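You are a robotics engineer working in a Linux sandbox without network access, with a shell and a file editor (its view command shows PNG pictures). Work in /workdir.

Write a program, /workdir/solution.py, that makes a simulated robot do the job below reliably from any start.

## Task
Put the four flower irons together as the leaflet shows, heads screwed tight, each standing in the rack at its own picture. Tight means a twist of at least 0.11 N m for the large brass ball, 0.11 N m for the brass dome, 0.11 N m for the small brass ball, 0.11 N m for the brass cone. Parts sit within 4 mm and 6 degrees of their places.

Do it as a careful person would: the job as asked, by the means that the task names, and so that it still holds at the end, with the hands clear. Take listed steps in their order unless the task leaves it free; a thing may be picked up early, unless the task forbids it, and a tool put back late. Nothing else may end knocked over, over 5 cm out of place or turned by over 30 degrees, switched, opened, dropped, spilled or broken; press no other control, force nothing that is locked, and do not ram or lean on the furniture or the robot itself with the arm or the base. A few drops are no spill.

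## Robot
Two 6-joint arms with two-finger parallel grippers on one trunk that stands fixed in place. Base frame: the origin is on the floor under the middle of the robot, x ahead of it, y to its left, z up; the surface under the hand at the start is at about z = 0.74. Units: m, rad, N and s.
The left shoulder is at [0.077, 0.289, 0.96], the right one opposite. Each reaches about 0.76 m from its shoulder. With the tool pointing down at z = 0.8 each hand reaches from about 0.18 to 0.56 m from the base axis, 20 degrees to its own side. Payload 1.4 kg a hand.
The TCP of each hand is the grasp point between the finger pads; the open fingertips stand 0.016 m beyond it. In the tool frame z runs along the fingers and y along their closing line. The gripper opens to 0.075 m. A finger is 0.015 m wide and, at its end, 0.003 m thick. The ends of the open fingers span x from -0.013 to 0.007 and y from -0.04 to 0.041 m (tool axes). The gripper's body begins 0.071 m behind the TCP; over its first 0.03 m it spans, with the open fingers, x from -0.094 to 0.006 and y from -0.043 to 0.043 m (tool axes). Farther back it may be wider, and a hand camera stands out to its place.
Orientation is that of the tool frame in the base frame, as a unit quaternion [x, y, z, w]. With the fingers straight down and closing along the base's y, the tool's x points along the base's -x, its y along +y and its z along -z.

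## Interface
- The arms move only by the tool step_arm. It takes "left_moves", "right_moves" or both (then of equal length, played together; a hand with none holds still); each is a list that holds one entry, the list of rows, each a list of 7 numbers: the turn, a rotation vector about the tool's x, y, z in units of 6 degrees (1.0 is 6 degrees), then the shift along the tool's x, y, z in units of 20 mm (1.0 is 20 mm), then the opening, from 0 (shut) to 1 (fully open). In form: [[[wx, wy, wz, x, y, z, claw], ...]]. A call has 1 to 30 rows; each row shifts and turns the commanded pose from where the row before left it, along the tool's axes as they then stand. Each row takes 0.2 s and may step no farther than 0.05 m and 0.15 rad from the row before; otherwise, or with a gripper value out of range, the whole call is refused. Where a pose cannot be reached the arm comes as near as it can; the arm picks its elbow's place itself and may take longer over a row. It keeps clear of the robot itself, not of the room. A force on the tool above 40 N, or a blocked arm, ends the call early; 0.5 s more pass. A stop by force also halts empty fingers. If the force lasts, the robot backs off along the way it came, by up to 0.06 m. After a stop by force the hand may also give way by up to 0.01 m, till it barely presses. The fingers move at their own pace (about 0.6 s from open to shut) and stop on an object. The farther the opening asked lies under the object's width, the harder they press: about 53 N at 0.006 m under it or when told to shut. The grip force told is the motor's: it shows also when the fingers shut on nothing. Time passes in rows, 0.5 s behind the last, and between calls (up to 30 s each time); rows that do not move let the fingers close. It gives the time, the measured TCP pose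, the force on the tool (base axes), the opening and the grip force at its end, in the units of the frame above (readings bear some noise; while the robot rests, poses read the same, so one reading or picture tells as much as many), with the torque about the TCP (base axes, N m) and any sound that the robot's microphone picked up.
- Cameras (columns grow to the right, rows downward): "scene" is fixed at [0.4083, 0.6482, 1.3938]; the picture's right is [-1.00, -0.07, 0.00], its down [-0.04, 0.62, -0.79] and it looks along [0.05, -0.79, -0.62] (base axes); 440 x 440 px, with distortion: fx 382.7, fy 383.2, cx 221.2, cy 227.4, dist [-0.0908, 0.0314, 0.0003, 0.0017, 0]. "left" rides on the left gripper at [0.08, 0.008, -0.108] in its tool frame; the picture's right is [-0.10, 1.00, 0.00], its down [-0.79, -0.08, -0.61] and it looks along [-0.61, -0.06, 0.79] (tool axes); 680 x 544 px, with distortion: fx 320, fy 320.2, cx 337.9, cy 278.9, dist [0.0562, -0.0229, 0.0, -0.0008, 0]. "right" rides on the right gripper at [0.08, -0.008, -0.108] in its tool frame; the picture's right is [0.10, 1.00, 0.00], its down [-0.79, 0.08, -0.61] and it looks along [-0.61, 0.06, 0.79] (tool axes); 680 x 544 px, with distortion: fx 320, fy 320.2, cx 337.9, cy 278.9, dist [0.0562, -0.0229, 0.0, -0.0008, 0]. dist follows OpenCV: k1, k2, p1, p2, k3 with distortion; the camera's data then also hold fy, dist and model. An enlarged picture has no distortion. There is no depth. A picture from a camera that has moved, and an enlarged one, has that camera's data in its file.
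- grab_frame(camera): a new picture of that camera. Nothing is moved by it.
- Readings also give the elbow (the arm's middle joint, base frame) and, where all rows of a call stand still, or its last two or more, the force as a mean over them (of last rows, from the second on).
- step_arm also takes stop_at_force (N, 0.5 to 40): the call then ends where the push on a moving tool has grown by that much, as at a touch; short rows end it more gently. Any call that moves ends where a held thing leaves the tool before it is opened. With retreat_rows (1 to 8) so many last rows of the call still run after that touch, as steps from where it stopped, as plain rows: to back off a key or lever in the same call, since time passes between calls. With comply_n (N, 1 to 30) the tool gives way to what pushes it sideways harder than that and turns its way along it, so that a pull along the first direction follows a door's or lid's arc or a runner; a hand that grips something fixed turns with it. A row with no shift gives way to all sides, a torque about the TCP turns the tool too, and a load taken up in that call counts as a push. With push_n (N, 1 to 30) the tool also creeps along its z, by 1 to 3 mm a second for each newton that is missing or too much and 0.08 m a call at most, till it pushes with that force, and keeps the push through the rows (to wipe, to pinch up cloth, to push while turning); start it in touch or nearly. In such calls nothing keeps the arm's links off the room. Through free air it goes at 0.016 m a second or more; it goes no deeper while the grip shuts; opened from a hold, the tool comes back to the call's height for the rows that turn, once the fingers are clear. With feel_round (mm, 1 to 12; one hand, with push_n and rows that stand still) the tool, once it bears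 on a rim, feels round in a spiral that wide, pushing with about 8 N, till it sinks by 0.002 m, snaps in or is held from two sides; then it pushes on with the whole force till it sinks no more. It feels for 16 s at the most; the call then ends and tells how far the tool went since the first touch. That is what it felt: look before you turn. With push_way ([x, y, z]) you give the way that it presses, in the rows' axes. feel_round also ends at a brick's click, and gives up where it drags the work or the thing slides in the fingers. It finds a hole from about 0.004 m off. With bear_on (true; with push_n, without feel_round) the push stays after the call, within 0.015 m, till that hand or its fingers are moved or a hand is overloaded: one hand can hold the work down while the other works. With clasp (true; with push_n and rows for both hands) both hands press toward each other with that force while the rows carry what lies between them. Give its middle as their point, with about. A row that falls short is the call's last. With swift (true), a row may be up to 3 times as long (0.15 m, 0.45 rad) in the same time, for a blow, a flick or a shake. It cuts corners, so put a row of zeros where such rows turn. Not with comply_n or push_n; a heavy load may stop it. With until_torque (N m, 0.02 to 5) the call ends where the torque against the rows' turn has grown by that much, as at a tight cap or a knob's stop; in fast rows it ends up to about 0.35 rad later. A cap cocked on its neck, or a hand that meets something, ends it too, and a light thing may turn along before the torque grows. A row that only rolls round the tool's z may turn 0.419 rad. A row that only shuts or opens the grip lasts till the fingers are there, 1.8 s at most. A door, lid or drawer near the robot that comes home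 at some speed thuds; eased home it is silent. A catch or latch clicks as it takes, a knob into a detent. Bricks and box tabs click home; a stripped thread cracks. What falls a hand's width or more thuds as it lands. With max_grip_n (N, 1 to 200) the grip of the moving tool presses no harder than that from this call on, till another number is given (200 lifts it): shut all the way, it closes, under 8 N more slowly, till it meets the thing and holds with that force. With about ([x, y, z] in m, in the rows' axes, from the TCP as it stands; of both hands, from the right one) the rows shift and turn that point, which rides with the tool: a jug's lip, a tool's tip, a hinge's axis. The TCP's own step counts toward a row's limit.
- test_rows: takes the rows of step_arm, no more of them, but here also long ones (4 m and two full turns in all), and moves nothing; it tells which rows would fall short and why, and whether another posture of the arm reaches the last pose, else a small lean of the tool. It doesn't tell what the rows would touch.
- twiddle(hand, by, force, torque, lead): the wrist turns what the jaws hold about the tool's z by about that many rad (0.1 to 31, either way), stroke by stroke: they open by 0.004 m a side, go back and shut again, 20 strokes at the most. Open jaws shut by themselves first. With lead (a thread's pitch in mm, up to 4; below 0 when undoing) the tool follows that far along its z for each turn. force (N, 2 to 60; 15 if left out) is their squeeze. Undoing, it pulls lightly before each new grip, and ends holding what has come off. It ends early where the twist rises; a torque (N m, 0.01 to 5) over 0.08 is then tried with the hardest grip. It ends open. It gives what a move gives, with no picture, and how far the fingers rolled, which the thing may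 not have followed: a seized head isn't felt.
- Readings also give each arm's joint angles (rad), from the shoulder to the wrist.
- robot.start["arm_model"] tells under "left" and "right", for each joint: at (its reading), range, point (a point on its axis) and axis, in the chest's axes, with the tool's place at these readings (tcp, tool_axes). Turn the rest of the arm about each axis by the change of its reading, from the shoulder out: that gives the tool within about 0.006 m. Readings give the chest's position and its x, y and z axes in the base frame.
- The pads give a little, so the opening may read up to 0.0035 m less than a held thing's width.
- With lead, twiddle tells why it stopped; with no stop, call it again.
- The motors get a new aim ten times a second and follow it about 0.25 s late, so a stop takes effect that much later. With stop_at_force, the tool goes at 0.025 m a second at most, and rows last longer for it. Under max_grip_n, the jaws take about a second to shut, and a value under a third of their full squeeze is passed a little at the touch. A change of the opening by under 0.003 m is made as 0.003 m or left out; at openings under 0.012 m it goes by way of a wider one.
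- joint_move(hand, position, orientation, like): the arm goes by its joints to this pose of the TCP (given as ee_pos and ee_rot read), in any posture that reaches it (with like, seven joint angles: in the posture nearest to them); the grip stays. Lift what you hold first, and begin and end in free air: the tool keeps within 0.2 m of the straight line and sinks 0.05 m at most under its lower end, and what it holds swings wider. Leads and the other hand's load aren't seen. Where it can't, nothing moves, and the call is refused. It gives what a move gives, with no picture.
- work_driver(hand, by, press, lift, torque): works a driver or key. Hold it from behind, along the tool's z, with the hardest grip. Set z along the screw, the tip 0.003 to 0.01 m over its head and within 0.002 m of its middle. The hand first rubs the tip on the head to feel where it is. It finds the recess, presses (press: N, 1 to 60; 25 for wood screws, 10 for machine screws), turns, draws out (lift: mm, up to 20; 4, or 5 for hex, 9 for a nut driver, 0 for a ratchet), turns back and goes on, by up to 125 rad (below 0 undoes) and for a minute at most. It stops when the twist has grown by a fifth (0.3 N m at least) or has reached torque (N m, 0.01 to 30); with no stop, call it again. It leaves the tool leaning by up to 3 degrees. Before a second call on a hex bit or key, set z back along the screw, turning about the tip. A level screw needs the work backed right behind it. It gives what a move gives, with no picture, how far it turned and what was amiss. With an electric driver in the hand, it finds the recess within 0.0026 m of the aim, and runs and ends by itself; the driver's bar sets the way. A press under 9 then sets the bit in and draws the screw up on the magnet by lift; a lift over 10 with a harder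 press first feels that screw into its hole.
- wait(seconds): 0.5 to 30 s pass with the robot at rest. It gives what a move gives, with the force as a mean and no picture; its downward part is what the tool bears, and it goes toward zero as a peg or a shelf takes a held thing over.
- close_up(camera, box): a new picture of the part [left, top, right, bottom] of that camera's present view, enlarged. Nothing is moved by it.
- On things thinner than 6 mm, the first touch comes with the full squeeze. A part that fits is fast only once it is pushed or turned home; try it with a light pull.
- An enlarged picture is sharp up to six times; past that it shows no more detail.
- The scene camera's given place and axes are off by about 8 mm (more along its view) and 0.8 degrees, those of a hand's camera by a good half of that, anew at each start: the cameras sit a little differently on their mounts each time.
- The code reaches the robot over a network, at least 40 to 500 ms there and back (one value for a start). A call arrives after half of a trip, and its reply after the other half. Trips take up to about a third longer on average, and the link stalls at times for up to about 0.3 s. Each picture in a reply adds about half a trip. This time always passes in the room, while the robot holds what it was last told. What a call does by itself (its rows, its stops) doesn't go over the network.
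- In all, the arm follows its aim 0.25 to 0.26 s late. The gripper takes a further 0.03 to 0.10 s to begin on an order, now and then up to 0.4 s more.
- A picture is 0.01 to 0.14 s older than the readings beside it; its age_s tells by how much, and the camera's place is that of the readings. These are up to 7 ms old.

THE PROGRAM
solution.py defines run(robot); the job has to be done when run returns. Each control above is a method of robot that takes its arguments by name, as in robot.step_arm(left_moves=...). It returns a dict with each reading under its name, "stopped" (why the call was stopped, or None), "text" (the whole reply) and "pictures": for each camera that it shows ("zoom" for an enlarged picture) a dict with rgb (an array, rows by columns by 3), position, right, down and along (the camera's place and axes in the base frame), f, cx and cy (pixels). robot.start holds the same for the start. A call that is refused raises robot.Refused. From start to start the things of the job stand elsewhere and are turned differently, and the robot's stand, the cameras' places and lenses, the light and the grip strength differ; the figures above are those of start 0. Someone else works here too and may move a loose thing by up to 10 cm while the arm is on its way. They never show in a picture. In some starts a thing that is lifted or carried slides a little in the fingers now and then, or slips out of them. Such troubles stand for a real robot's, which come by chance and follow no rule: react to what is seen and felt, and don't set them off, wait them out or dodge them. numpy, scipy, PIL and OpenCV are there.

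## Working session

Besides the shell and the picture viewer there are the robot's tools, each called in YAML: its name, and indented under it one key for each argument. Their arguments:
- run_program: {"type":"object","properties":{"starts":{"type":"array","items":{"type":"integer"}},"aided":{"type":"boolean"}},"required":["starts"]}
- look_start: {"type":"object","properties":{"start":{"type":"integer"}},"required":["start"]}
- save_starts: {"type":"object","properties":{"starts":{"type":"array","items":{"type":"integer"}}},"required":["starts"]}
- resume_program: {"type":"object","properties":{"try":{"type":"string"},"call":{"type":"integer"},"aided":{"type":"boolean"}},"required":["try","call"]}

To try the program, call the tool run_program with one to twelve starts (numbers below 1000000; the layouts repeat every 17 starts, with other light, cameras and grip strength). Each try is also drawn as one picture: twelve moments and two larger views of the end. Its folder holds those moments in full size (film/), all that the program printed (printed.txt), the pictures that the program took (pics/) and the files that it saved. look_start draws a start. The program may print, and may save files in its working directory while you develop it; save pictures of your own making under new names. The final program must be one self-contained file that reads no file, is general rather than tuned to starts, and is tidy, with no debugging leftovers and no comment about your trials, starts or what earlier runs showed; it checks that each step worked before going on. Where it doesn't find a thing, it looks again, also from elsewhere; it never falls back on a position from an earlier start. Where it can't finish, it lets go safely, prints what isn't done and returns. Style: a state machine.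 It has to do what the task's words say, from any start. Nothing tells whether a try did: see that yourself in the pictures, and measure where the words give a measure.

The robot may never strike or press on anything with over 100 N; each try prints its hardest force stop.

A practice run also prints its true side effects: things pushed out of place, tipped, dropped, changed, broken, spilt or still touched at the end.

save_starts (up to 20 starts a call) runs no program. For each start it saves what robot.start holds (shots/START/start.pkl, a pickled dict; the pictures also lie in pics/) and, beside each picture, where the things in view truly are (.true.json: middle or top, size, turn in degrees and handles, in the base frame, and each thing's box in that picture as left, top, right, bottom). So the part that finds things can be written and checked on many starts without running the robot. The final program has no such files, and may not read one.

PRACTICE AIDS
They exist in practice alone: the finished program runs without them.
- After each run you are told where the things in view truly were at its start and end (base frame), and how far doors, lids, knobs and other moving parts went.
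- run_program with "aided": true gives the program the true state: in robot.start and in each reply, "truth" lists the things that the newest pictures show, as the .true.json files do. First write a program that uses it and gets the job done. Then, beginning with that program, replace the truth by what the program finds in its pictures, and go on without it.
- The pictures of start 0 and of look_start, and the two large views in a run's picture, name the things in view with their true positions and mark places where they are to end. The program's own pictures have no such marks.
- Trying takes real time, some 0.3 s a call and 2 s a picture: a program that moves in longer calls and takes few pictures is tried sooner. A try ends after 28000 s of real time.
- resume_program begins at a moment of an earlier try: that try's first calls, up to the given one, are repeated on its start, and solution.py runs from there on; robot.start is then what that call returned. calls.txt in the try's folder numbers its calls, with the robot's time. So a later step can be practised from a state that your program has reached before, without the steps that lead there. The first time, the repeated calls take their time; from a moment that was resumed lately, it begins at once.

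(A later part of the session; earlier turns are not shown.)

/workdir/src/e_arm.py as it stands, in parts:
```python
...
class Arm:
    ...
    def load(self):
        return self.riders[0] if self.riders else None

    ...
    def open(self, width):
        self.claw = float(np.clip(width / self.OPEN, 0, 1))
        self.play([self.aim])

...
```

```bash
cd /workdir && cat src/g*.py
```

```text
# ---------------------------------------------------------------- finding things

class Finder:
    """Finds the rack and the parts in the hand cameras' pictures."""

    WANTED = {HANDLE: 4, GUARD: 4, **dict.fromkeys(HEADS, 1)}
    GROUPS = ([HANDLE], HEADS, [GUARD])
    AREA = np.array([[0.2, -0.56], [0.78, 0.5]])
    SUPPORT, RACK_SUPPORT = {"wood": 0.65, "grey": 0.74, "brass": 0.72}, 0.73

    def __init__(self, bench):
        self.bench, self.scattered = bench, False
        x, y = np.meshgrid(*(np.arange(low + 0.02, high, 0.04) for low, high in self.AREA.T))
        self.spots = np.c_[x.ravel(), y.ravel(), np.full(x.size, TABLE_Z)]

    def sight(self, arm, picture, shape, guess, doubt, thing=None, tries=1500):
        """Fit a shape whose pose is known to within a doubt, allowing for what may hide it.

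        A head that is seen from its top hides its neck, so it keeps the axis that it was known to have.
        """
        middle = guess.at(shape.middle)
        if not thing or thing not in (arm.load.family() if arm.load else ()):
            doubt = doubt + self.bench.calibration.doubt(picture, middle)
        found = fit(shape, guess, doubt, [picture], self.bench.screens(arm, picture.pose.p, middle, [thing]), tries)
        eye = unit(picture.pose.p - middle)
        if thing and shape in HEADS and min(found.pose.axis @ eye, thing.pose.axis @ eye) > 0.82:
            found.pose = thing.pose.shifted(found.pose.at(UP * shape.band) - thing.pose.at(UP * shape.band))
        return found

    def see(self, arm, picture, thing, doubt, tries=1500):
        return self.sight(arm, picture, thing.shape, thing.pose, doubt, thing, tries)

    @staticmethod
    def looseness(shape):
        """The doubt of a thing that has been put in its place: an iron may lean in its hole."""
        if shape is RACK:
            return spread([2 * MM, 2 * MM, MM], 0.5 * DEG)
        above = {HANDLE: 0, GUARD: Handle.SHOULDER}.get(shape, Handle.THREAD_END) - 0.017
        return levered(spread(1.3 * MM, [2 * DEG, 2 * DEG, 0]), shape.middle + UP * above)

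    def believes(self, shape, found):
        return found.support > 0.8 * self.SUPPORT[shape.material] and found.seen > 0.15

    def view(self, arm, points, despite, slope):
        """Take a camera to some near view of these points that looks down at about this slope."""

        def worth(cameras):
            way = points.mean(0) - cameras.p
            return (-6 * np.maximum(np.linalg.norm(way, axis=1), 0.25) - 2 * np.abs(unit(way)[:, 2] + slope)
                    + self.bench.random.uniform(0, 0.5, len(way)))

        self.bench.go_look(arm, worth, points, despite)

    def survey_view(self, arm, want, distance):
        """Look down on the most wanted part of the table, and lower the want of what is now seen."""

        def quality(cameras):
            way = self.spots - cameras.p[..., None, :]
            near = np.clip((distance - np.linalg.norm(way, axis=-1)) / 0.12 + 1, 0, 1)
            return arm.sees(cameras, self.spots) * near * np.clip((-unit(way)[..., 2] - 0.55) / 0.3, 0, 1)

        self.bench.go_look(arm, lambda cameras: quality(cameras) @ want / 5)
        want *= 1 - 0.8 * quality(arm.pose @ arm.lens)
        return arm.look()

    def free_arms(self):
        return [arm for arm in self.bench.arms if not arm.load]

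    def busier_arm(self, want):
        """The free arm on whose side more is left to see; the other one gets out of the picture."""
        arm = max(self.free_arms(), key=lambda one: np.sort(want[one.side * self.spots[:, 1] > 0])[-40:].sum()
                  * (1.6 if abs(one.pose.p[1]) < 0.33 else 1))
        self.bench.park(self.bench.other(arm))
        return arm

    def nearest_arm(self, point):
        arm = min(self.free_arms(), key=lambda one: norm(point - one.chain.base) - 0.1 * (abs(one.pose.p[1]) < 0.33))
        self.bench.park(self.bench.other(arm))
        return arm

    def rack_in(self, picture):
        """The best fit of the rack, the same way round as before, to a picture's long patches of wood."""
        wood = cv2.morphologyEx(np.uint8(picture.stuff("wood") > 0.5), cv2.MORPH_OPEN, disc(5)) * (picture.hidden == 0)
        count, labels = cv2.connectedComponents(wood)
        fits = []
        for label in range(1, count):
            patch = picture.on_level(np.argwhere(labels == label)[:, ::-1], TABLE_Z + Rack.TOP)
            corners = cv2.boxPoints(cv2.minAreaRect(np.float32(patch[:, :2])))
            side = max(np.diff(corners, axis=0), key=norm)
            if 0.18 < norm(side) < 0.42:
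                turned = bool(self.bench.rack) and side @ self.bench.rack.pose.R[:2, 0] < 0
                pose = Pose(spin(2, heading(side) + np.pi * turned), np.r_[corners.mean(0), TABLE_Z])
                for doubt in (spread(15 * MM, 2.5 * DEG), spread(6 * MM, 1.5 * DEG)):
                    found = fit(RACK, pose, doubt, [picture], tries=4000)
                    pose = found.pose
                fits.append(found)
        return max((found for found in fits if found.support > self.RACK_SUPPORT and found.seen > 0.7),
                   key=lambda found: found.support, default=None)

    def take_rack(self, picture, found):
        """Go on with the rack where this picture has it."""
        bench = self.bench
        if not bench.rack:
            bench.rack = Thing(RACK, found.pose)
            bench.things.append(bench.rack)
        bench.calibration.new_rack(found.pose)
        bench.calibration.add(picture, found)
        bench.rack.put(None, bench.calibration.rack())

    def locate_rack(self):
        """Search the table for the rack."""
        want = np.exp(-0.5 * (((self.spots[:, :2] - [0.55, 0]) / [0.09, 0.25]) ** 2).sum(1))
        for _ in range(12):
            arm = self.busier_arm(want)
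            picture = self.survey_view(arm, want, 0.5)
            found = self.rack_in(picture)
            if found:
                return self.take_rack(picture, found)
        raise Trouble("the rack is not to be found")

    def check_rack(self):
        """Look whether the rack stands where it did, and find it anew if not."""
        bench, rack = self.bench, self.bench.rack
        arm = self.nearest_arm(rack.middle)
        for _ in range(2):
            self.view(arm, rack.pose.at([[-0.11, 0, Rack.TOP], [0.11, 0, Rack.TOP]]), rack.family(), 0.75)
            picture = arm.look()
            found = self.see(arm, picture, rack, spread([8 * MM, 8 * MM, 0], [0, 0, 2 * DEG]), 4000)
            if found.support > self.RACK_SUPPORT:
                if norm(found.pose.p[:2] - rack.pose.p[:2]) < 3 * MM and norm(found.pose.minus(rack.pose)[5]) < DEG:
                    return
                self.take_rack(picture, found)
                break
        else:
            self.locate_rack()
        self.calibrate(arm, 3)

    def calibrate(self, arm, views=9):
        """Look at the rack from many postures. Tells how far the long face at its -y seemed the pictured one."""
        bench, earlier, votes = self.bench, [], []
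        rack, calibration = bench.rack, bench.calibration

        def worth(cameras):
            way = rack.middle - cameras.p
            q = arm.errors.solve(cameras @ arm.lens.inv())[0]
            new = np.min([np.linalg.norm(q - before, axis=1) for before in earlier or [q]], axis=0)
            near = np.minimum(0.42 - np.linalg.norm(way, axis=1), 0) + np.minimum(-0.4 - unit(way)[:, 2], 0)
            return np.minimum(new, 1.3) + 20 * near + bench.random.uniform(0, 0.2, len(q))

        for _ in range(2 * views):
            bench.go_look(arm, worth, rack.pose.at([[-0.11, 0, Rack.TOP], [0.11, 0, Rack.TOP]]), rack.family())
            picture = arm.look()
            found = self.see(arm, picture, rack, spread(4 * MM, 0.7 * DEG) * (len(earlier) < 3), 4000)
            if found.support < 0.9 and len(earlier) < 3:
                found = max(found, self.rack_in(picture) or found, key=lambda one: one.support)
            if found.support > self.RACK_SUPPORT and found.seen > 0.5:
                calibration.add(picture, found)
                rack.put(None, calibration.rack())
                earlier.append(arm.q)
                votes.append(self.pictured_side(picture, found.pose))
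            if len(earlier) == views:
                return sum(votes)
        raise Trouble(f"the {arm.name} camera sees too little of the rack")

    @staticmethod
    def pictured_side(picture, rack):
        """Above 0 if the rack's -y face shows the white strip or its +y face bare wood, below 0 if the reverse."""
        side = np.sign(rack.local(picture.pose.p)[1])
        face = rack.at(np.c_[np.linspace(-0.12, 0.12, 60), np.full(60, side * Rack.HALF[1]), np.full(60, 0.026)])
        face = face[picture.shows(face) & (unit(picture.pose.p - face) @ rack.R[:, 1] * side > 0.3)]
        return side * (sample(picture.stuff("wood"), picture.project(face)) - 0.5).sum()

    def missing(self):
        return [shape for shape, count in self.WANTED.items() if len(self.bench.all_of(shape)) < count]

    def over_rack(self, points):
        return np.all(np.abs(self.bench.rack.pose.local(points)[..., :2]) < Rack.HALF, -1)

    def rack_top(self, picture):
        """Where the middle of a part that has fallen on the rack may lie in a picture."""
        return self.over_rack(picture.on_level(picture.pixels(), TABLE_Z + Rack.TOP + 0.012)) & self.scattered

    def open_pixels(self, picture, despite=None):
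        """Where the middle of a part that is not yet known may lie in a picture."""
        places = picture.on_level(picture.pixels(), TABLE_Z + 0.015)
        mask = np.all((places[..., :2] > self.AREA[0] - 0.03) & (places[..., :2] < self.AREA[1]), -1)
        mask &= (np.linalg.norm(places - picture.pose.p, axis=2) < 0.55) & (picture.hidden == 0)
        for thing in self.bench.things:
            skin, hull = thing.pose.at(thing.shape.skin), np.zeros_like(picture.hidden)
            if thing is not despite and picture.shows(skin).any() and picture.pose.local(skin)[:, 2].min() > 0.02:
                cv2.fillConvexPoly(hull, cv2.convexHull(np.int32(picture.project(skin))), 1)
                mask &= (hull == 0) | (thing is self.bench.rack and self.rack_top(picture))
        return mask

    def tilts(self, shape):
        """How a part may lie: as it is laid out or, once parts have fallen, in any way; a handle may then lean."""
        if self.scattered:
            return np.r_[shape.rests, [70 * DEG, 110 * DEG] if shape is HANDLE else []]
        return shape.rests[:1 if shape is GUARD else None]

    def candidates(self, picture, shapes, mask, count):
        """Likely (score, shape, pose) of these kinds of part in each way that they may lie, the best first."""
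        top = self.rack_top(picture)
        return sorted(((score, shape, pose) for shape in shapes for tilt in self.tilts(shape)
                       for level, allowed in ((TABLE_Z, mask & ~top), (TABLE_Z + Rack.TOP, mask & top))
                       if allowed.sum() > 25
                       for score, pose in shape.silhouettes.scan(picture, tilt, level, allowed, count)),
                      key=lambda candidate: -candidate[0])

    def on_table(self, arm, picture, shape, guess, slack, thing=None):
        """Fit a part that lies loose, from a guess that may be off by this slack."""
        middle, tilt = guess.at(shape.middle), angle_between(guess.axis, UP)
        ray, level = unit(middle - picture.pose.p), spin(2, heading(guess.axis))
        lean = 8 * DEG if shape in HEADS or np.abs(shape.rests - tilt).min() > 4 * DEG else 1.5 * DEG
        doubt = spread([slack, slack, 0.5 * MM], [lean, lean, 8 * DEG * np.sin(tilt)], level)
        doubt[:3, :3] += np.outer(ray, ray) * max(5 * MM, 0.6 * lean * shape.length) ** 2
        return self.sight(arm, picture, shape, guess, doubt, thing, 2500)

    def grounded(self, shape, pose, picture):
        """A pose moved along the sight line toward resting on the table or a board; None if it is far from both.

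        A part that has fallen on the rack may also stick in a hole, and is taken as it is seen.
        """
        height = pose.p[2] + shape.lowest(angle_between(pose.axis, UP)) - TABLE_Z
        if self.scattered and self.over_rack(pose.at(shape.middle)):
            return pose if Rack.FLOOR + 0.01 < height < Rack.TOP + 0.018 else None
        if not -0.008 < height < 0.018:
            return None
        way = pose.at(shape.middle) - picture.pose.p
        if shape is HANDLE:
            level = 0.006 * (height > 0.003)
        else:
            mask = np.ones(picture.hidden.shape, np.uint8)
            cv2.fillConvexPoly(mask, cv2.convexHull(np.int32(picture.project(pose.at(shape.skin)))), 0)
            out = cv2.distanceTransform(mask, cv2.DIST_L2, 3) * norm(way) / picture.f
            wood = picture.stuff("wood")[(out > 2 * MM) & (out < 7 * MM) & (picture.hidden == 0)]
            level = Table.BOARD * (wood.sum() / (1 + len(wood)) + 40 * height > 0.56)
        return along(pose.p + 0.6 * (level - height) * unit(way) / min(unit(way)[2], -0.5), pose.axis)

    def identify(self, arm, shapes, place, thing=None):
        """Take a close look at a place; gives the kind of part that best fits there, its pose and support.

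        A new part gets no support if it could be of another kind: largely hidden, or a lying head that hides its neck.
        """
        picture = arm.zoom(place[None], 0.6 * max(shape.length for shape in shapes) + 0.012)
        way = place - picture.pose.p
        mask = picture.rays(picture.pixels()) @ unit(way) > np.cos(0.016 / norm(way))
        mask &= self.open_pixels(picture, thing) & (picture.stuff(shapes[0].material) > 0.3)
        guesses = self.candidates(picture, shapes, mask, 1 if len(shapes) > 1 else 2)
        if thing:
            guesses.insert(0, (guesses[0][0] if guesses else 1, thing.shape, thing.pose))
        best, most = (None, None, 0), -np.inf
        for score, shape, guess in guesses[:6]:
            if score > max(0.7 * guesses[0][0], 0.3):
                found = self.on_table(arm, picture, shape, guess, 2 * MM, thing)
                pose = self.grounded(shape, found.pose, picture)
                if pose and found.support and self.merit(picture, shape, found) > most:
                    neckless = shape in HEADS and pose.axis[2] < 0.85 and pose.axis @ unit(way) < -0.85
                    plain = found.seen > 0.3 if thing else found.seen > 0.7 and not neckless
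                    best, most = (shape, pose, found.support * plain), self.merit(picture, shape, found)
        return best

    @staticmethod
    def merit(picture, shape, found):
        """How much a fit explains beyond chance; the glints on brass bear out much by chance."""
        forfeit = shape.silhouettes.score(picture, found.pose.at([shape.middle]), found.pose.axis[None])[1][0]
        return found.size * (found.support - forfeit - (0.7 if shape in HEADS else 0.4))

    def note(self, thing, pose):
        """Enter a part that lies on the table, and what that tells of the table."""
        thing.put(None, pose)
        if thing not in self.bench.things:
            self.bench.things.append(thing)
        self.bench.table.prove([thing, self.bench.rack])
        if pose.p[2] + thing.shape.lowest(angle_between(pose.axis, UP)) < TABLE_Z + 0.0035:
            self.bench.table.bare |= self.bench.table.under([thing], 0.005)

    def solid(self, arm, thing, eye):
        """Whether a part that was seen from one eye lies at the same place from another, as no printed one does."""

        def worth(cameras):
            way = thing.middle - cameras.p
            return (-6 * np.maximum(np.linalg.norm(way, axis=1), 0.3) - 3 * np.maximum(unit(way)[:, 2], -0.65)
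                    - 6 * np.maximum(unit(way) @ unit(thing.middle - eye), 0.8))

        with suppress(Trouble):
            self.bench.go_look(arm, worth, thing.middle[None])
            pose = self.find_again(arm, thing)
            return pose and norm(pose.at(thing.shape.middle) - thing.middle) < 8 * MM

    def harvest(self, arm, picture, groups, strictness):
        """Enter the missing parts that a picture shows, each borne out by a close look; near the leaflet, by two."""
        bench, doubtful = self.bench, []
        for kinds in groups:
            shapes, tried = [shape for shape in kinds if shape in self.missing()], []
            if not shapes:
                continue
            coloured = picture.bare() == 0 if GUARD in kinds else picture.stuff(kinds[0].material) > 0.3
            for score, shape, pose in self.candidates(picture, shapes, self.open_pixels(picture) & coloured, 6):
                place = pose.at(shape.middle)
                near = [*tried, *(thing.middle for thing in bench.things)]
                if score < 0.45 or len(tried) > 6 or not set(kinds) & set(self.missing()):
                    break
                if min(norm(place - other) for other in near) < 0.014:
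                    continue
                tried.append(place)
                shape, pose, support = self.identify(arm, kinds, place)
                if shape in self.missing() and support > strictness * self.SUPPORT[shape.material]:
                    if Table.behind(bench.rack, pose.p):
                        doubtful.append(Thing(shape, pose))
                    else:
                        self.note(Thing(shape, pose), pose)
        for thing in doubtful:
            if thing.shape in self.missing() and self.solid(arm, thing, picture.pose.p):
                self.note(thing, thing.pose)

    def survey(self, around, groups=GROUPS):
        """Search till no part of these groups is missing: near a place first or, with none, all over the table."""
        want = np.where((self.spots[:, 0] < 0.72) & (np.abs(self.spots[:, 1] + 0.04) < 0.44), 1.0, 0.2)
        if around is not None:
            want = 0.05 * want + 5 * np.exp(-0.5 * (np.linalg.norm((self.spots - around)[:, :2], axis=1) / 0.09) ** 2)
        for view in range(26):
            complete = not any(shape in kinds for kinds in groups for shape in self.missing())
            if complete and (around is not None or want.mean() < 0.2):
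                break
            want *= 1 / min(want.max(), 1)
            arm = self.busier_arm(want)
            picture = self.survey_view(arm, want, 0.36)
            self.bench.table.learn(picture)
            self.scattered |= view > 11 or around is not None
            self.harvest(arm, picture, groups, 1 if view < 16 else 0.85)
        for arm in self.bench.arms:
            self.bench.park(arm)

    def find_iron(self, around):
        """Search for the handle of an iron that fell, and look what has stayed on its shaft."""
        self.survey(around, [[HANDLE]])
        for handle in self.bench.all_of(HANDLE):
            if not handle.bearer and self.check_seat(Seat.on_shaft(handle, GUARD), GUARD):
                any(self.check_seat(Seat.on_shaft(handle, shape), shape) for shape in HEADS)

    def find_again(self, arm, thing):
        """Take a close look at a thing that is about to be taken; gives its pose, or None if it is not there."""
        if thing.bearer:
            found = self.see(arm, arm.zoom(thing.ends, 0.02), thing, self.looseness(thing.shape))
            return found.pose if self.believes(thing.shape, found) else None
        shape, pose, support = self.identify(arm, [thing.shape], thing.middle, thing)
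        return pose if shape and support > 0.85 * self.SUPPORT[shape.material] else None

    def in_hand(self, arm, picture=None):
        """Find how the load now lies in the fingers."""
        thing = arm.load
        picture = picture or arm.zoom(thing.ends, thing.shape.radius + 0.012)
        lever, fits = thing.middle - arm.pose.at([0, 0, 0.008]), []
        for scale, enough in ((1, 0.85), (3, 0.6), (9, 0)):
            doubt = spread(MM * np.array([2 * scale, 0.7, 2 * scale]), DEG * np.array([2, 4 * scale, 2]), arm.pose.R)
            fits.append(self.see(arm, picture, thing, levered(doubt, lever), 1500 * scale))
            if max(one.support for one in fits) > enough:
                break
        found = max(fits, key=lambda one: one.support - 0.03 * fits.index(one))
        if not found.support:
            raise Trouble(f"the {thing.shape.name} is not seen in the fingers")
        thing.put(arm, found.pose)
        return found

    def measure(self, thing, seat):
        """Where a part's foot lies from its seat's mouth, how surely, and the turn that would stand it upright."""
        offsets, tilts, both_seen = [], [], False
        doubt = spread(2 * MM, 1.5 * DEG) if thing.bearer in self.bench.arms else self.looseness(thing.shape)
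        mark = next((one for one in seat.bearer.riders if one.shape is GUARD and one is not thing), seat.bearer)
        mouth = seat.bearer.pose.at(seat.mouth)
        points = np.r_[thing.ends, [mouth - UP * {RACK: 0.02, HANDLE: 0.07, GUARD: 0.04}[mark.shape]]]
        for arm in sorted(self.bench.arms, key=lambda one: one is not thing.bearer):
            picture = arm.zoom(points, 0.018)
            part = self.in_hand(arm, picture) if arm is thing.bearer else self.see(arm, picture, thing, doubt)
            if not part.support:
                continue
            base = self.see(arm, picture, mark, self.looseness(mark.shape))
            both_seen |= base.seen > 0.05
            way, local = unit(mouth - picture.pose.p), mark.pose.local(mouth)
            error = (self.scatter(thing.shape, part, 0 * UP) + self.scatter(mark.shape, base, local)
                     + np.outer(way, way) * (2 * MM) ** 2)
            offsets.append((part.pose.p - base.pose.at(local), error))
            upright = rotvec(turning(part.pose.axis, UP))[:2]
            tilts.append((upright, part.covariance[3:5, 3:5] + np.eye(2) * (0.5 * DEG) ** 2))
        if not both_seen:
            raise Trouble(f"the cameras do not see the {thing.shape.name} at its seat")
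        return *fuse(offsets), np.r_[fuse(tilts)[0], 0]

    def scatter(self, shape, found, point):
        """The covariance of a point of a fitted shape; a fit that is poorly borne out may be far off."""
        weakness = np.clip(self.SUPPORT[shape.material] - found.support, 0, 0.25)
        return (levered(found.covariance, found.pose.R @ (point - shape.middle))[:3, :3]
                + np.eye(3) * (25 * MM * weakness) ** 2)

    def face(self, bearer, points, anew=False):
        """The arm that has these points over a thing in view from the side; one is taken there if need be."""
        arm = self.nearest_arm(points[0])
        if anew or not self.bench.in_view(arm, points, bearer.family()):
            self.view(arm, points, bearer.family(), 0.4)
        return arm

    def check_seat(self, seat, shape):
        """Look whether a part is in a seat, if it should or might be, and note what is seen."""
        bench, thing = self.bench, seat.occupant
        if not thing and shape not in self.missing():
            return False
        pose = thing.pose if thing else seat.pose
        for attempt in range(3):
            arm = self.face(seat.bearer, pose.at(np.outer([0.4, 0.7], UP * shape.length)), attempt > 0)
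            picture = arm.zoom(pose.at([[0, 0, 0], [0, 0, shape.length]]), 0.02)
            if self.believes(shape, self.sight(arm, picture, shape, pose, self.looseness(shape), thing, 3000)):
                if not thing:
                    bench.things.append(Thing(shape, pose))
                    bench.things[-1].put(seat.bearer, pose)
                return True
        if thing:
            bench.forget(thing)
        return False

    def check_iron(self, iron, shape):
        """Look whether an iron has its guard and its head, and whether a tight head is right down on the guard."""
        if all([self.check_seat(Seat.on_shaft(iron, part), part) for part in (GUARD, shape)]) and iron.head.tight:
            for attempt in range(2):
                self.face(iron, iron.pose.at(np.outer([Handle.SHOULDER, HANDLE.length + 0.01], UP)), attempt > 0)
                with suppress(Trouble):
                    seen = self.measure(iron.head, Seat(iron, UP * Handle.THREAD_END))[:2]
                    if fuse([seen, (0 * UP, np.diag([0.5 * MM, 0.5 * MM, 1]) ** 2)])[0][2] < 1.8 * MM:
                        return
            iron.head.tight = False
            raise Trouble(f"the {shape.name} is not seen screwed right down")
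```

```bash
cd /workdir && cat src/c*.py; cat dev/lg.sh; ls runs/044_start72 | head -30
```

```text
# ---------------------------------------------------------------- the parts

class Grips:
    """Ways to hold a round part: height on its axis and depth in the fingers (mm), slant (degrees), cost."""

    TURNS = np.arange(0, 360, 10) * DEG

    def __init__(self, force, width, ways):
        height, depth, slant, self.cost = np.array(ways, float).T
        axes = hand_axes(self.TURNS, slant[:, None] * DEG)
        self.force, self.width, self.opening = force, width * MM, (width + 14) * MM
        self.tools = Pose(axes, MM * (UP * height[:, None, None] - axes[..., 2] * depth[:, None, None]))


class Part(Turned):
    """A kind of part: its shape, its weight (N), the tilts at which it rests (degrees) and its grips."""

    def __init__(self, name, profile, rims, material, bore, weight, rests, grips):
        super().__init__(name, profile, rims, material, bore)
        self.weight, self.rests, self.grips = weight, np.array(rests) * DEG, grips

    @cached_property
    def silhouettes(self):
        return Silhouettes(self)


class Handle(Part):
    """A wooden handle with its steel shaft, and the heights on it at which guard and head sit."""

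    SHOULDER, THREAD_START, THREAD_END = 0.0993, 0.1375, 0.1335

    def material_at(self, s):
        return np.select([s < 0.072, s < self.SHOULDER + 0.1 * MM], ["wood", "any"], "grey")


class Head(Part):
    """A brass head, which is held by its widest band."""

    def __init__(self, name, top, rims, band, weight, rests):
        ways = [(band, depth, slant, cost + (slant < 0) + abs(abs(slant) - 50) / 100)
                for depth, cost in ((3, 0), (6, 0.3), (9, 0.9), (11, 2)) for slant in range(-160, 161, 10)]
        super().__init__(name, [(0, 0), (7.74, 0), (7.74, 11)] + top, [(7.74, 0), (7.74, 11), *rims], "brass",
                         (3.28, 0), weight, rests, Grips(30, 2 * max(top)[0], ways))
        self.band = band * MM


RACK = Rack()
HANDLE = Handle("handle",
                [(0, 0), (8.75, 0), (11.35, 3.1), (11.4, 49.7), (9.8, 66.2), (11.4, 82.6), (11.35, 93),
                 (10.2, 99.3), (2.95, 99.31), (2.95, 137.6), (1.9, 139), (0, 139.01)],
                [(8.75, 0), (10.2, 99.3), (1.9, 139)], "wood", None, 0.4, [90],
                Grips(40, 22.6, [(height, 10.5, side * slant, cost) for slant in range(54, 127, 4)
                                 for side, height, cost in ((1, 60, 0), (-1, 60, 0), (1, 94, 2), (-1, 94, 2))]))
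GUARD = Part("guard", [(0, 0), (14.1, 0), (14.1, 1.75), (6.05, 1.76), (6.05, 33.9), (0, 33.91)],
             [(14.1, 0), (14.1, 1.75), (6.05, 33.9)], "grey", (3.56, 33.9), 0.15, [0, 104],
             Grips(30, 12.1, [(25, depth, slant, cost + (slant < 0) + abs(abs(slant) - 45) / 100)
                              for depth, cost in ((4, 0), (10, 0.9)) for slant in range(-120, 121, 10)]))
HEADS = (Head("large brass ball", arc(26.57, 15.85, 15.85, 11, 180), [], 26.57, 1.55, [73, 0]),
         Head("brass dome", [(5.05, 11.01), (6.05, 16.5), (15.03, 18.25), (15.03, 20.4), (12.95, 24.55),
                             (9.1, 27.8), (0, 29.2)], [(15.03, 18.25)], 19.3, 0.72, [68, 0, 117, 161]),
         Head("small brass ball", arc(19.87, 9.33, 9.33, 18.2, 180), [], 19.87, 0.46, [85, 0]),
         Head("brass cone", [(3.9, 11.01), (10.4, 15), (10.35, 19.1), (2.5, 40.9), (1.25, 42), (0, 42.4)],
              [(10.4, 15)], 17, 0.6, [110, 0, 85]))
IRON_GRIPS = Grips(25, 22.6, [(60, 12, 73, 0), (60, 12, 70, 0), (56, 12, 68, 0.3), (52, 12, 65, 0.8),
                              (50, 12, 62, 3)])
#!/bin/bash
# lg.sh run from to [all]
if [ -n "$4" ]; then awk -v a=$2 -v b=$3 '$1>=a && $1<=b' runs/$1/log.txt | cut -c1-200
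else awk -v a=$2 -v b=$3 '$1>=a && $1<=b' runs/$1/log.txt | grep -v "fit#\|nudge\|sweep\| > \|glide\|settle" | cut -c1-200; fi
calls.txt
f0001.jpg
f0002.jpg
f0003.jpg
f0004.jpg
f0005.jpg
f0006.jpg
f0007.jpg
f0008.jpg
f0009.jpg
f0010.jpg
f0011.jpg
f0012.jpg
f0013.jpg
f0014.jpg
f0015.jpg
f0016.jpg
f0017.jpg
f0018.jpg
f0019.jpg
f0020.jpg
f0021.jpg
f0022.jpg
f0023.jpg
f0024.jpg
f0025.jpg
f0026.jpg
f0027.jpg
f0028.jpg
f0029.jpg
```

```bash
cd /workdir && dev/lg.sh 044_start72 395 482 | head -120
```

```text
 395  679.5   MEASURE [-2.7  1.9 22.2] sd [0.1 0.1 0.1] tilt [0.2 0.1] true mid-axis [-2.  2.] z 930.0 tilt 0 base tilt 0
 397  682.4    in hand foot [24.1  0.  10.1] slant 90.2 side 0.0
 398  682.4   MEASURE [ 0.6 -0.4 11.5] sd [0.1 0.1 0.1] tilt [ 0.5 -0.3] true mid-axis [1. 0.] z 920.0 tilt 0 base tilt 0
 400  684.7    in hand foot [24.1  0.1 10. ] slant 90.0 side -0.1
 401  684.7   MEASURE [ 0.9 -0.4  6. ] sd [0.1 0.1 0.1] tilt [0. 0.] true mid-axis [1. 0.] z 914.0 tilt 0 base tilt 0
 403  687.8    in hand foot [24.4 -0.   9.6] slant 90.2 side -0.2
 404  687.8   MEASURE [ 0.2 -0.4 -5.5] sd [0.1 0.1 0.1] tilt [-0.1  0.1] true mid-axis [ 1. -1.] z 903.0 tilt 0 base tilt 0
 411  697.5   MEASURE [ -0.1   0.4 -39. ] sd [0.1 0.1 0.1] tilt [ 0.  -0.3] true mid-axis [0. 1.] z 869.0 tilt 0 base tilt 0
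 411  697.5 STATE choose | guard for the brass dome | real 572
 413  707.0   plan setting the large brass ball on left cost 9.8 large brass ball mid [514.9 245.7 754.5] tilt 73 head 149 tool [506.9 250.5 760.4] tilt 43 az -31 place None
 413  707.0 STATE pick | setting the large brass ball on | real 588
 419  740.1    shut l 30 got 27.9 F [-0.8  0.7  1.4] T [ 0.02  0.01 -0.03] w 30.9
 421  743.4    in hand foot [-10.2  -0.   28. ] slant 29.9 side -0.0
 421  743.4 STATE place | setting the large brass ball on | real 618
 421  743.4   leaving left cost 7.2 large brass ball mid [515.8 244.7 776.8] tilt 74 head 149 tool [342.5  65.6 769.4] tilt 30 az 60 place [345.  70. 740.]
 423  762.0    in hand foot [-10.1  -0.   27.9] slant 29.9 side -0.0
 427  769.7 STATE choose | setting the large brass ball on | real 650
 428  774.4   plan setting the large brass ball on left cost 0.6 large brass ball mid [344.3  70.5 762.2] tilt 0 head -58 tool [342.9  71.7 769.9] tilt 40 az -40 place None
 428  774.4 STATE pick | setting the large brass ball on | real 653
 431  780.3 TROUBLE the large brass ball is no longer where it lay [('pick', 141)]
 431  780.3 STATE recover | setting the large brass ball on | real 657
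 433  783.0 STATE inspect | setting the large brass ball on | real 658
 452  805.8 STATE survey | setting the large brass ball on | real 678
 459  821.5 gauge [-12.    0.7  -0.    0.    0.    0.2]
 459  821.5 CHECK handle mid [548.3  56.2 822. ] tilt 0 head 0 err [0.4 1.  0. ] true tilt 0 yaw -108.0
 459  821.5 CHECK handle mid [546.9 126.2 822. ] tilt 0 head 0 err [ 1.2 -0.   0. ] true tilt 0 yaw -84.0
 459  821.5 CHECK handle mid [549.7 -13.8 822. ] tilt 0 head 0 err [0.6 0.  0. ] true tilt 0 yaw -117.0
 459  821.5 CHECK handle mid [551.1 -83.8 822. ] tilt 0 head 0 err [-0.2  0.   0. ] true tilt 0 yaw -131.0
 459  821.5 CHECK small brass ball mid [408.3  39.  750. ] tilt 85 head 165 err [-0.6  2.1  1. ] true tilt 85 yaw -95.0
 459  821.5 CHECK brass dome mid [ 474.1 -102.3  755.8] tilt 162 head 6 err [-2.2  2.7  1.8] true tilt 161 yaw -41.0
 459  821.5 CHECK guard mid [551.1 -83.8 868.7] tilt 0 head 0 err [-0.2  0.  -0.2] true tilt 0 yaw 30.0
 459  821.5 CHECK guard mid [546.9 126.2 868.7] tilt 0 head 0 err [ 0.2 -0.  -0.2] true tilt 0 yaw -144.0
 459  821.5 CHECK brass cone mid [ 560.4 -289.7  750.4] tilt 111 head -56 err [-0.4 -0.9  1.4] true tilt 110 yaw -57.0
 459  821.5 CHECK guard mid [549.7 -13.8 868.7] tilt 0 head 0 err [ 0.6  1.  -0.2] true tilt 0 yaw 73.0
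 459  821.5 CHECK guard mid [548.3  56.2 868.7] tilt 0 head 0 err [ 0.4 -0.  -0.2] true tilt 0 yaw 36.0
 459  821.5 CHECK large brass ball mid [261.9  51.  757.2] tilt 102 head 14 err [-2.  -2.5 -2.8] true tilt 135 yaw -34.0
 459  821.5 STATE choose | setting the large brass ball on | real 690
 459  821.5   plan setting the large brass ball on left cost 2.0 large brass ball mid [261.9  51.  757.2] tilt 102 head 14 tool [269.1  52.8 761.7] tilt 22 az -166 place None
 459  821.5 STATE pick | setting the large brass ball on | real 690
 469  838.0    shut l 30 got 27.1 F [ 2.2 -1.3  0.5] T [0.01 0.06 0.01] w 30.9
 471  840.9    in hand foot [24.9  0.3 17.1] slant 63.1 side -0.6
 471  840.9 STATE place | setting the large brass ball on | real 703
 471  840.9   leaving left cost 0.2 large brass ball mid [260.4  54.8 778.5] tilt 88 head -7 tool [543.1 127.5 920. ] tilt 63 az -19 place None
 473  847.2    in hand foot [25.   0.3 16.9] slant 63.5 side -0.6
 475  853.4    in hand foot [27.5  0.2  8.1] slant 84.3 side -0.5
 476  853.4   MEASURE [-10.8   0.9  28.5] sd [4.7 4.3 4.3] tilt [ -6.5 -19.6] true mid-axis [-5. -1.] z 941.0 tilt 46 base tilt 0
 478  857.8    in hand foot [26.3  0.2 -4.3] slant 110.5 side -0.7
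 479  857.8   MEASURE [-9.9  4.3 19.7] sd [0.1 0.1 0.1] tilt [ -8.8 -24.5] true mid-axis [-1.  1.] z 931.0 tilt 26 base tilt 0
 479  857.8 STATE recover | setting the large brass ball on | real 719
 481  861.1    shut l 30 got 28.3 F [ 0.1  0.  -0.3] T [ 0.03  0.03 -0.01] w 30.9
 481  861.1 STATE inspect | setting the large brass ball on | real 721
```

```bash
cd /workdir && dev/lg.sh 044_start72 413 431 a | head -60; ls runs/044_start72/pics | sed -n 1,5p; grep -n "" runs/044_start72/calls.txt | sed -n 413,434p | cut -c1-200
```

```text
 413  707.0    sweep r 2 to [ 290.  -359.5  988.3] miss [-0.1 -0.5  1.7  0.3 -0.2 -0.2]
 413  707.0   plan setting the large brass ball on left cost 9.8 large brass ball mid [514.9 245.7 754.5] tilt 73 head 149 tool [506.9 250.5 760.4] tilt 43 az -31 place None
 413  707.0 STATE pick | setting the large brass ball on | real 588
 413  707.0  > approach
 415  722.9    sweep l 1 to [490.9 262.2 793.3] miss [ 0.4 -2.4 -3.  -0.3  0.2 -0.4]
 415  722.9  > find_again
 416  722.9     fit#283 l large brass ball sup 1.00 seen 1.00 [ 1.8 -0.2  0.4  0.   0.  -0. ]
 416  722.9     fit#284 l large brass ball sup 1.00 seen 1.00 [ 9.7 -3.2 -3.4  5.7 -6.1 26.7]
 416  722.9     fit#285 l large brass ball sup 0.73 seen 1.00 [ 7.6 -6.9 -3.4 -2.3 -1.1 -8.5]
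 416  722.9  > grasp
 417  737.3     glide l want [ 18.3 -12.2 -32.8  -0.3   0.2  -0.4] miss [ 2.6 -2.  -0.5 -0.3 -0.1 -0.2] F [-1.6 -0.1  0.5]
 418  738.4     nudge l want [ 2.6 -2.  -0.5 -0.3 -0.1 -0.2] got [ 2.8 -2.3 -0.6 -0.4 -0.2 -0.2] F [-4.4  0.3  1.6]
 418  738.4    settle l [ 2.6 -2.  -0.5 -0.3 -0.1 -0.2] -> [-0.1  0.3  0.1  0.1  0.1 -0. ] F [-4.4  0.3  1.6] T [ 0.02 -0.02  0.  ] w 45.2
 419  740.1    shut l 30 got 27.9 F [-0.8  0.7  1.4] T [ 0.02  0.01 -0.03] w 30.9
 419  740.1  > lift
 420  743.4     glide l want [ 0.  0. 22.  0.  0.  0.] miss [ 0.3  0.7 -0.7  0.2  0.4  0. ] F [ 0.5 -0.4 -2.7]
 420  743.4    settle l [ 0.3  0.7 -0.7  0.2  0.4  0. ] -> [ 0.3  0.7 -0.7  0.2  0.4  0. ] F [ 0.5 -0.4 -2.7] T [ 0.02 -0.04 -0.02] w 30.9
 421  743.4     fit#286 l large brass ball sup 1.00 seen 0.64 [-2.3  1.3 -1.5  0.   0.   0. ]
 421  743.4    in hand foot [-10.2  -0.   28. ] slant 29.9 side -0.0
 421  743.4 STATE place | setting the large brass ball on | real 618
 421  743.4   leaving left cost 7.2 large brass ball mid [515.8 244.7 776.8] tilt 74 head 149 tool [342.5  65.6 769.4] tilt 30 az 60 place [345.  70. 740.]
 421  743.4  > set_down
 422  762.0    sweep l 3 to [342.6  65.8 792.7] miss [-0.1 -0.1 -1.3  0.5 -0.2 -0.4]
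 423  762.0     fit#287 l large brass ball sup 1.00 seen 0.66 [0.  0.  0.1 0.  0.  0. ]
 423  762.0    in hand foot [-10.1  -0.   27.9] slant 29.9 side -0.0
 424  765.0     glide l want [ -0.1  -0.2 -23.4   0.5  -0.2  -0.4] miss [ 0.7 -0.4 -1.  -0.1 -0.1  0. ] F [-2.1  3.6  1. ]
 424  765.0    settle l [ 0.7 -0.4 -1.  -0.1 -0.1  0. ] -> [ 0.7 -0.4 -1.  -0.1 -0.1  0. ] F [-2.1  3.6  1. ] T [-0.09  0.08  0.06] w 30.9
 424  765.0  > release
 427  769.7     glide l want [ -6.4 -11.2  32.6   0.    0.    0. ] miss [ 0.5 -2.7  0.1 -0.6 -0.   0.1] F [-0.7  0.1 -1.5]
 427  769.7 STATE choose | setting the large brass ball on | real 650
 428  774.4    sweep l 1 to [290.4 359.7 990.1] miss [-0.5  0.3 -0.1 -0.3 -0.   0.4]
 428  774.4   plan setting the large brass ball on left cost 0.6 large brass ball mid [344.3  70.5 762.2] tilt 0 head -58 tool [342.9  71.7 769.9] tilt 40 az -40 place None
 428  774.4 STATE pick | setting the large brass ball on | real 653
 428  774.4  > approach
 430  780.3    sweep l 2 to [329.1  83.1 803.1] miss [ 0.8 -0.5 -2.6  0.1 -0.1 -0.3]
 430  780.3  > find_again
 431  780.3 TROUBLE the large brass ball is no longer where it lay [('pick', 141)]
 431  780.3 STATE recover | setting the large brass ball on | real 657
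 431  780.3  > withdraw
000_left.json
000_left.png
000_right.json
000_right.png
000_scene.json
413:413 707.0 s step_arm
414:414 719.6 s step_arm
415:415 722.9 s step_arm
416:416 723.0 s close_up
417:417 737.3 s step_arm
418:418 738.4 s step_arm
419:419 740.1 s step_arm
420:420 743.4 s step_arm
421:421 743.5 s close_up
422:422 762.0 s step_arm
423:423 762.1 s close_up
424:424 765.0 s step_arm
425:425 766.1 s step_arm
426:426 767.4 s step_arm
427:427 769.7 s step_arm
428:428 774.4 s step_arm
429:429 776.3 s step_arm
430:430 780.3 s step_arm
431:431 780.5 s close_up
432:432 781.9 s step_arm
433:433 783.0 s step_arm
434:434 785.8 s step_arm
```

```bash
cd /workdir && ls runs/044_start72/pics | grep -E "^(41[5-9]|42[0-9]|43[0-2])"; ls runs/044_start72/pics | wc -l; cat dev/mont.py; python3 dev/mont.py 3 420 runs/044_start72/f0283.jpg runs/044_start72/f0286.jpg runs/044_start72/f0287.jpg runs/044_start72/f0288.jpg 2>&1 | tail -2
```

```text
420_zoom.json
420_zoom.png
423_zoom.json
423_zoom.png
432_zoom.json
432_zoom.png
3102
import cv2,sys,numpy as np
def mont(files,cols,out,w=None):
    ims=[]
    for f in files:
        im=cv2.imread(f) if isinstance(f,str) else f
        W=w or 680; H=int(W*0.8)
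        s=min(W/im.shape[1],H/im.shape[0]); im=cv2.resize(im,None,fx=s,fy=s,interpolation=cv2.INTER_AREA if s<1 else cv2.INTER_CUBIC)
        c=np.zeros((H,W,3),np.uint8); c[:im.shape[0],:im.shape[1]]=im[:H,:W]
        if isinstance(f,str): cv2.putText(c,f.split('/')[-1][:-4],(4,16),0,0.5,(0,0,255),1)
        ims.append(c)
    while len(ims)%cols: ims.append(ims[0]*0)
    cv2.imwrite(out,np.vstack([np.hstack(ims[i:i+cols]) for i in range(0,len(ims),cols)]))
if __name__=='__main__': mont(sys.argv[3:],int(sys.argv[1]),'/workdir/m1.png',int(sys.argv[2]))
```

```bash
cd /workdir && ls runs/044_start72/pics | grep png | sed -n 1,2000p | awk -F_ '{print $1}' | uniq | tr '\n' ' ' | cut -c1-1500; echo; cat runs/044_start72/pics/420_zoom.json | head -c 600; echo; grep -l '"time' runs/044_start72/pics/42*.json | head -3
```

```text
000 004 008 010 013 015 018 020 023 025 028 032 034 037 039 042 044 047 050 053 055 058 061 064 065 066 067 068 069 070 071 073 074 075 076 077 078 081 082 083 086 087 088 089 090 091 092 093 096 097 1003 1007 1014 1016 1018 1019 101 1021 1022 1024 1025 1027 1028 1034 1035 103 1041 1045 1048 1051 1053 1055 105 1064 1065 1067 1082 108 1097 1113 111 1123 1124 1135 1138 1140 1141 1143 1144 1146 1147 1149 114 1150 1156 1157 1163 1167 116 1170 1172 1173 1175 1176 1178 1179 1181 1182 1186 1187 1193 1201 1204 1207 1209 1211 121 1220 1221 1223 1231 1238 1245 1252 1259 1266 1275 127 1284 1295 130 1313 1314 1326 1329 132 1331 1332 1334 1335 1337 1338 133 1341 1342 1349 1350 1355 135 1363 136 1370 1373 1374 1376 1377 1378 1379 1380 1381 1382 1383 1384 1385 1386 1387 1388 138 1390 1392 1393 1395 1397 139 1400 1401 1403 1404 1408 1415 1417 1427 142 1433 1436 1438 1439 143 1441 1442 1444 1445 1447 1448 1450 1451 1455 1456 145 1461 1467 146 1474 1478 1480 1482 1484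 1485 1486 1487 1489 148 1491 1492 1493 1494 1495 1496 1497 1498 149 1500 1502 1505 1506 1507 1508 1509 1510 1511 1512 1514 1515 1516 1517 1518 1519 151 1520 1521 1523 1524 1525 1526 1527 1528 1529 152 1530 1532 1533 1534 1535 1536 1537 1538 1539 1541 1542 1543 1544 1545 1546 1547 1548 1551 1552 1553 1554 1555 1556 1557 1558 1560 1561 1562 1563 1564 1565 1566 1567 1570 1571 1572 1573 1574 1575 1576 1577 1579 1580 1582 1583 1584 1585 1586 1587 1589 1590 1591 1592 1593 1594 1595 1596 1598 1599 159 1600 1601 1602 1603 1604 1605 1608 

{"position": [0.346, 0.0723, 0.8544], "right": [0.3166, 0.9477, -0.0406], "down": [0.5244, -0.1392, 0.8401], "along": [0.7904, -0.2873, -0.541], "f": 570.3, "cx": 347.8, "cy": 322.3, "age_s": 0.086}
```

```bash
cd /workdir && python3 - <<'E'
import json,glob,re
fs=sorted(glob.glob('runs/044_start72/pics/*_zoom.json'),key=lambda f:int(re.findall(r'(\d+)_zoom',f)[0]))
for f in fs:
    n=int(re.findall(r'(\d+)_zoom',f)[0])
    if 430<n<560:
        j=json.load(open(f)); print(n,j['position'],j['along'],j['f'])
E
```

```text
432 [0.2857, -0.0587, 0.9161] [0.3374, -0.2379, -0.9108] 847.8
437 [0.2765, -0.0504, 0.9022] [0.3353, -0.2487, -0.9087] 656.7
439 [0.441, 0.0157, 0.8683] [0.7127, 0.2789, 0.6437] 658.2
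442 [0.4411, 0.0156, 0.8684] [0.7127, 0.2786, 0.6438] 385.9
443 [0.4059, 0.2672, 0.9727] [0.5249, -0.8338, 0.1712] 907.7
445 [0.4447, 0.0136, 0.8575] [0.7132, 0.2782, 0.6432] 411.3
446 [0.4058, 0.2672, 0.9727] [0.5247, -0.8339, 0.1712] 971.9
448 [0.4442, 0.0144, 0.852] [0.711, 0.2771, 0.6463] 425.9
449 [0.4058, 0.2672, 0.9727] [0.5246, -0.8339, 0.1712] 1003.2
451 [0.4435, 0.0143, 0.8403] [0.7104, 0.2762, 0.6474] 456.4
452 [0.4058, 0.2671, 0.9727] [0.5244, -0.834, 0.1712] 1077.3
458 [0.4057, 0.267, 0.9728] [0.524, -0.8343, 0.1713] 1204.3
459 [0.4152, 0.0021, 0.8452] [0.7074, 0.2779, 0.6499] 564.9
465 [0.3878, 0.3283, 0.8181] [0.8485, -0.5174, -0.1107] 813.9
470 [0.4079, 0.3152, 0.8079] [0.845, -0.5258, -0.0968] 582.8
473 [0.3516, 0.0816, 0.9195] [-0.0614, -0.1762, -0.9824] 570.0
481 [0.2363, 0.1586, 0.8358] [0.7421, -0.6486, -0.1692] 779.8
487 [0.3555, 0.0401, 0.927] [0.796, 0.5872, -0.1467] 711.8
489 [0.3515, 0.0537, 0.9829] [0.4404, 0.8028, -0.4019] 909.1
490 [0.3515, 0.0537, 0.9829] [0.4404, 0.8028, -0.4019] 820.2
492 [0.3771, 0.0625, 0.9955] [0.9991, 0.0013, 0.0415] 855.9
494 [0.3996, 0.1955, 0.9928] [0.9888, -0.1203, 0.0889] 787.9
496 [0.3309, 0.1266, 0.9312] [0.9968, -0.0739, -0.0326] 857.7
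497 [0.3309, 0.1266, 0.9312] [0.9968, -0.0739, -0.0326] 1123.8
499 [0.3308, 0.1266, 0.9312] [0.9968, -0.0739, -0.0326] 896.3
500 [0.3308, 0.1266, 0.9312] [0.9968, -0.074, -0.0326] 1180.9
502 [0.3668, 0.0542, 0.9438] [0.8992, -0.4324, -0.0669] 877.7
503 [0.3668, 0.0542, 0.9438] [0.8992, -0.4324, -0.0669] 1151.5
506 [0.1924, -0.0082, 1.0456] [0.7826, -0.0598, -0.6196] 1124.3
509 [0.3898, 0.2369, 1.0639] [-0.0184, -0.7689, -0.6391] 1757.9
513 [0.2507, 0.0452, 0.9256] [0.2898, 0.0129, -0.957] 808.3
516 [0.2501, 0.0528, 0.9229] [0.2789, -0.1048, -0.9546] 813.9
522 [0.2492, 0.0534, 0.9108] [0.2253, -0.0858, -0.9705] 645.3
525 [0.4273, 0.1657, 0.9316] [0.9105, -0.3337, 0.244] 630.1
527 [0.4274, 0.1661, 0.9314] [0.9107, -0.3334, 0.2436] 451.7
528 [0.4486, -0.1401, 0.9913] [-0.1837, 0.9433, -0.2765] 1174.0
530 [0.4425, 0.1635, 0.8781] [0.7697, -0.2897, 0.5689] 423.0
531 [0.4486, -0.1401, 0.9912] [-0.184, 0.9432, -0.2767] 1197.9
537 [0.4936, -0.1282, 0.9391] [-0.322, 0.9222, -0.2143] 862.9
538 [0.4936, -0.1282, 0.9391] [-0.322, 0.9222, -0.2143] 1129.9
539 [0.4936, -0.1282, 0.9391] [-0.322, 0.9222, -0.2143] 696.4
540 [0.4936, -0.1282, 0.9391] [-0.322, 0.9222, -0.2143] 812.9
542 [0.4182, -0.1327, 0.9138] [0.1348, 0.9384, -0.3183] 565.5
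544 [0.378, -0.1292, 0.9629] [0.6626, 0.7306, -0.165] 1102.9
545 [0.3781, -0.1294, 0.963] [0.6627, 0.7306, -0.1643] 662.4
546 [0.3781, -0.1294, 0.963] [0.6627, 0.7306, -0.1644] 849.8
550 [0.356, 0.2309, 0.8234] [0.9785, -0.0145, -0.2055] 542.8
559 [0.3885, 0.2341, 0.8929] [0.7284, -0.0315, -0.6845] 796.4
```

```bash
cd /workdir && P=runs/044_start72/pics; python3 dev/mont.py 3 440 $P/465_zoom.png $P/470_zoom.png $P/473_zoom.png $P/481_zoom.png $P/513_zoom.png $P/516_zoom.png $P/522_zoom.png $P/525_zoom.png $P/528_zoom.png
```

```text
(no output)
```

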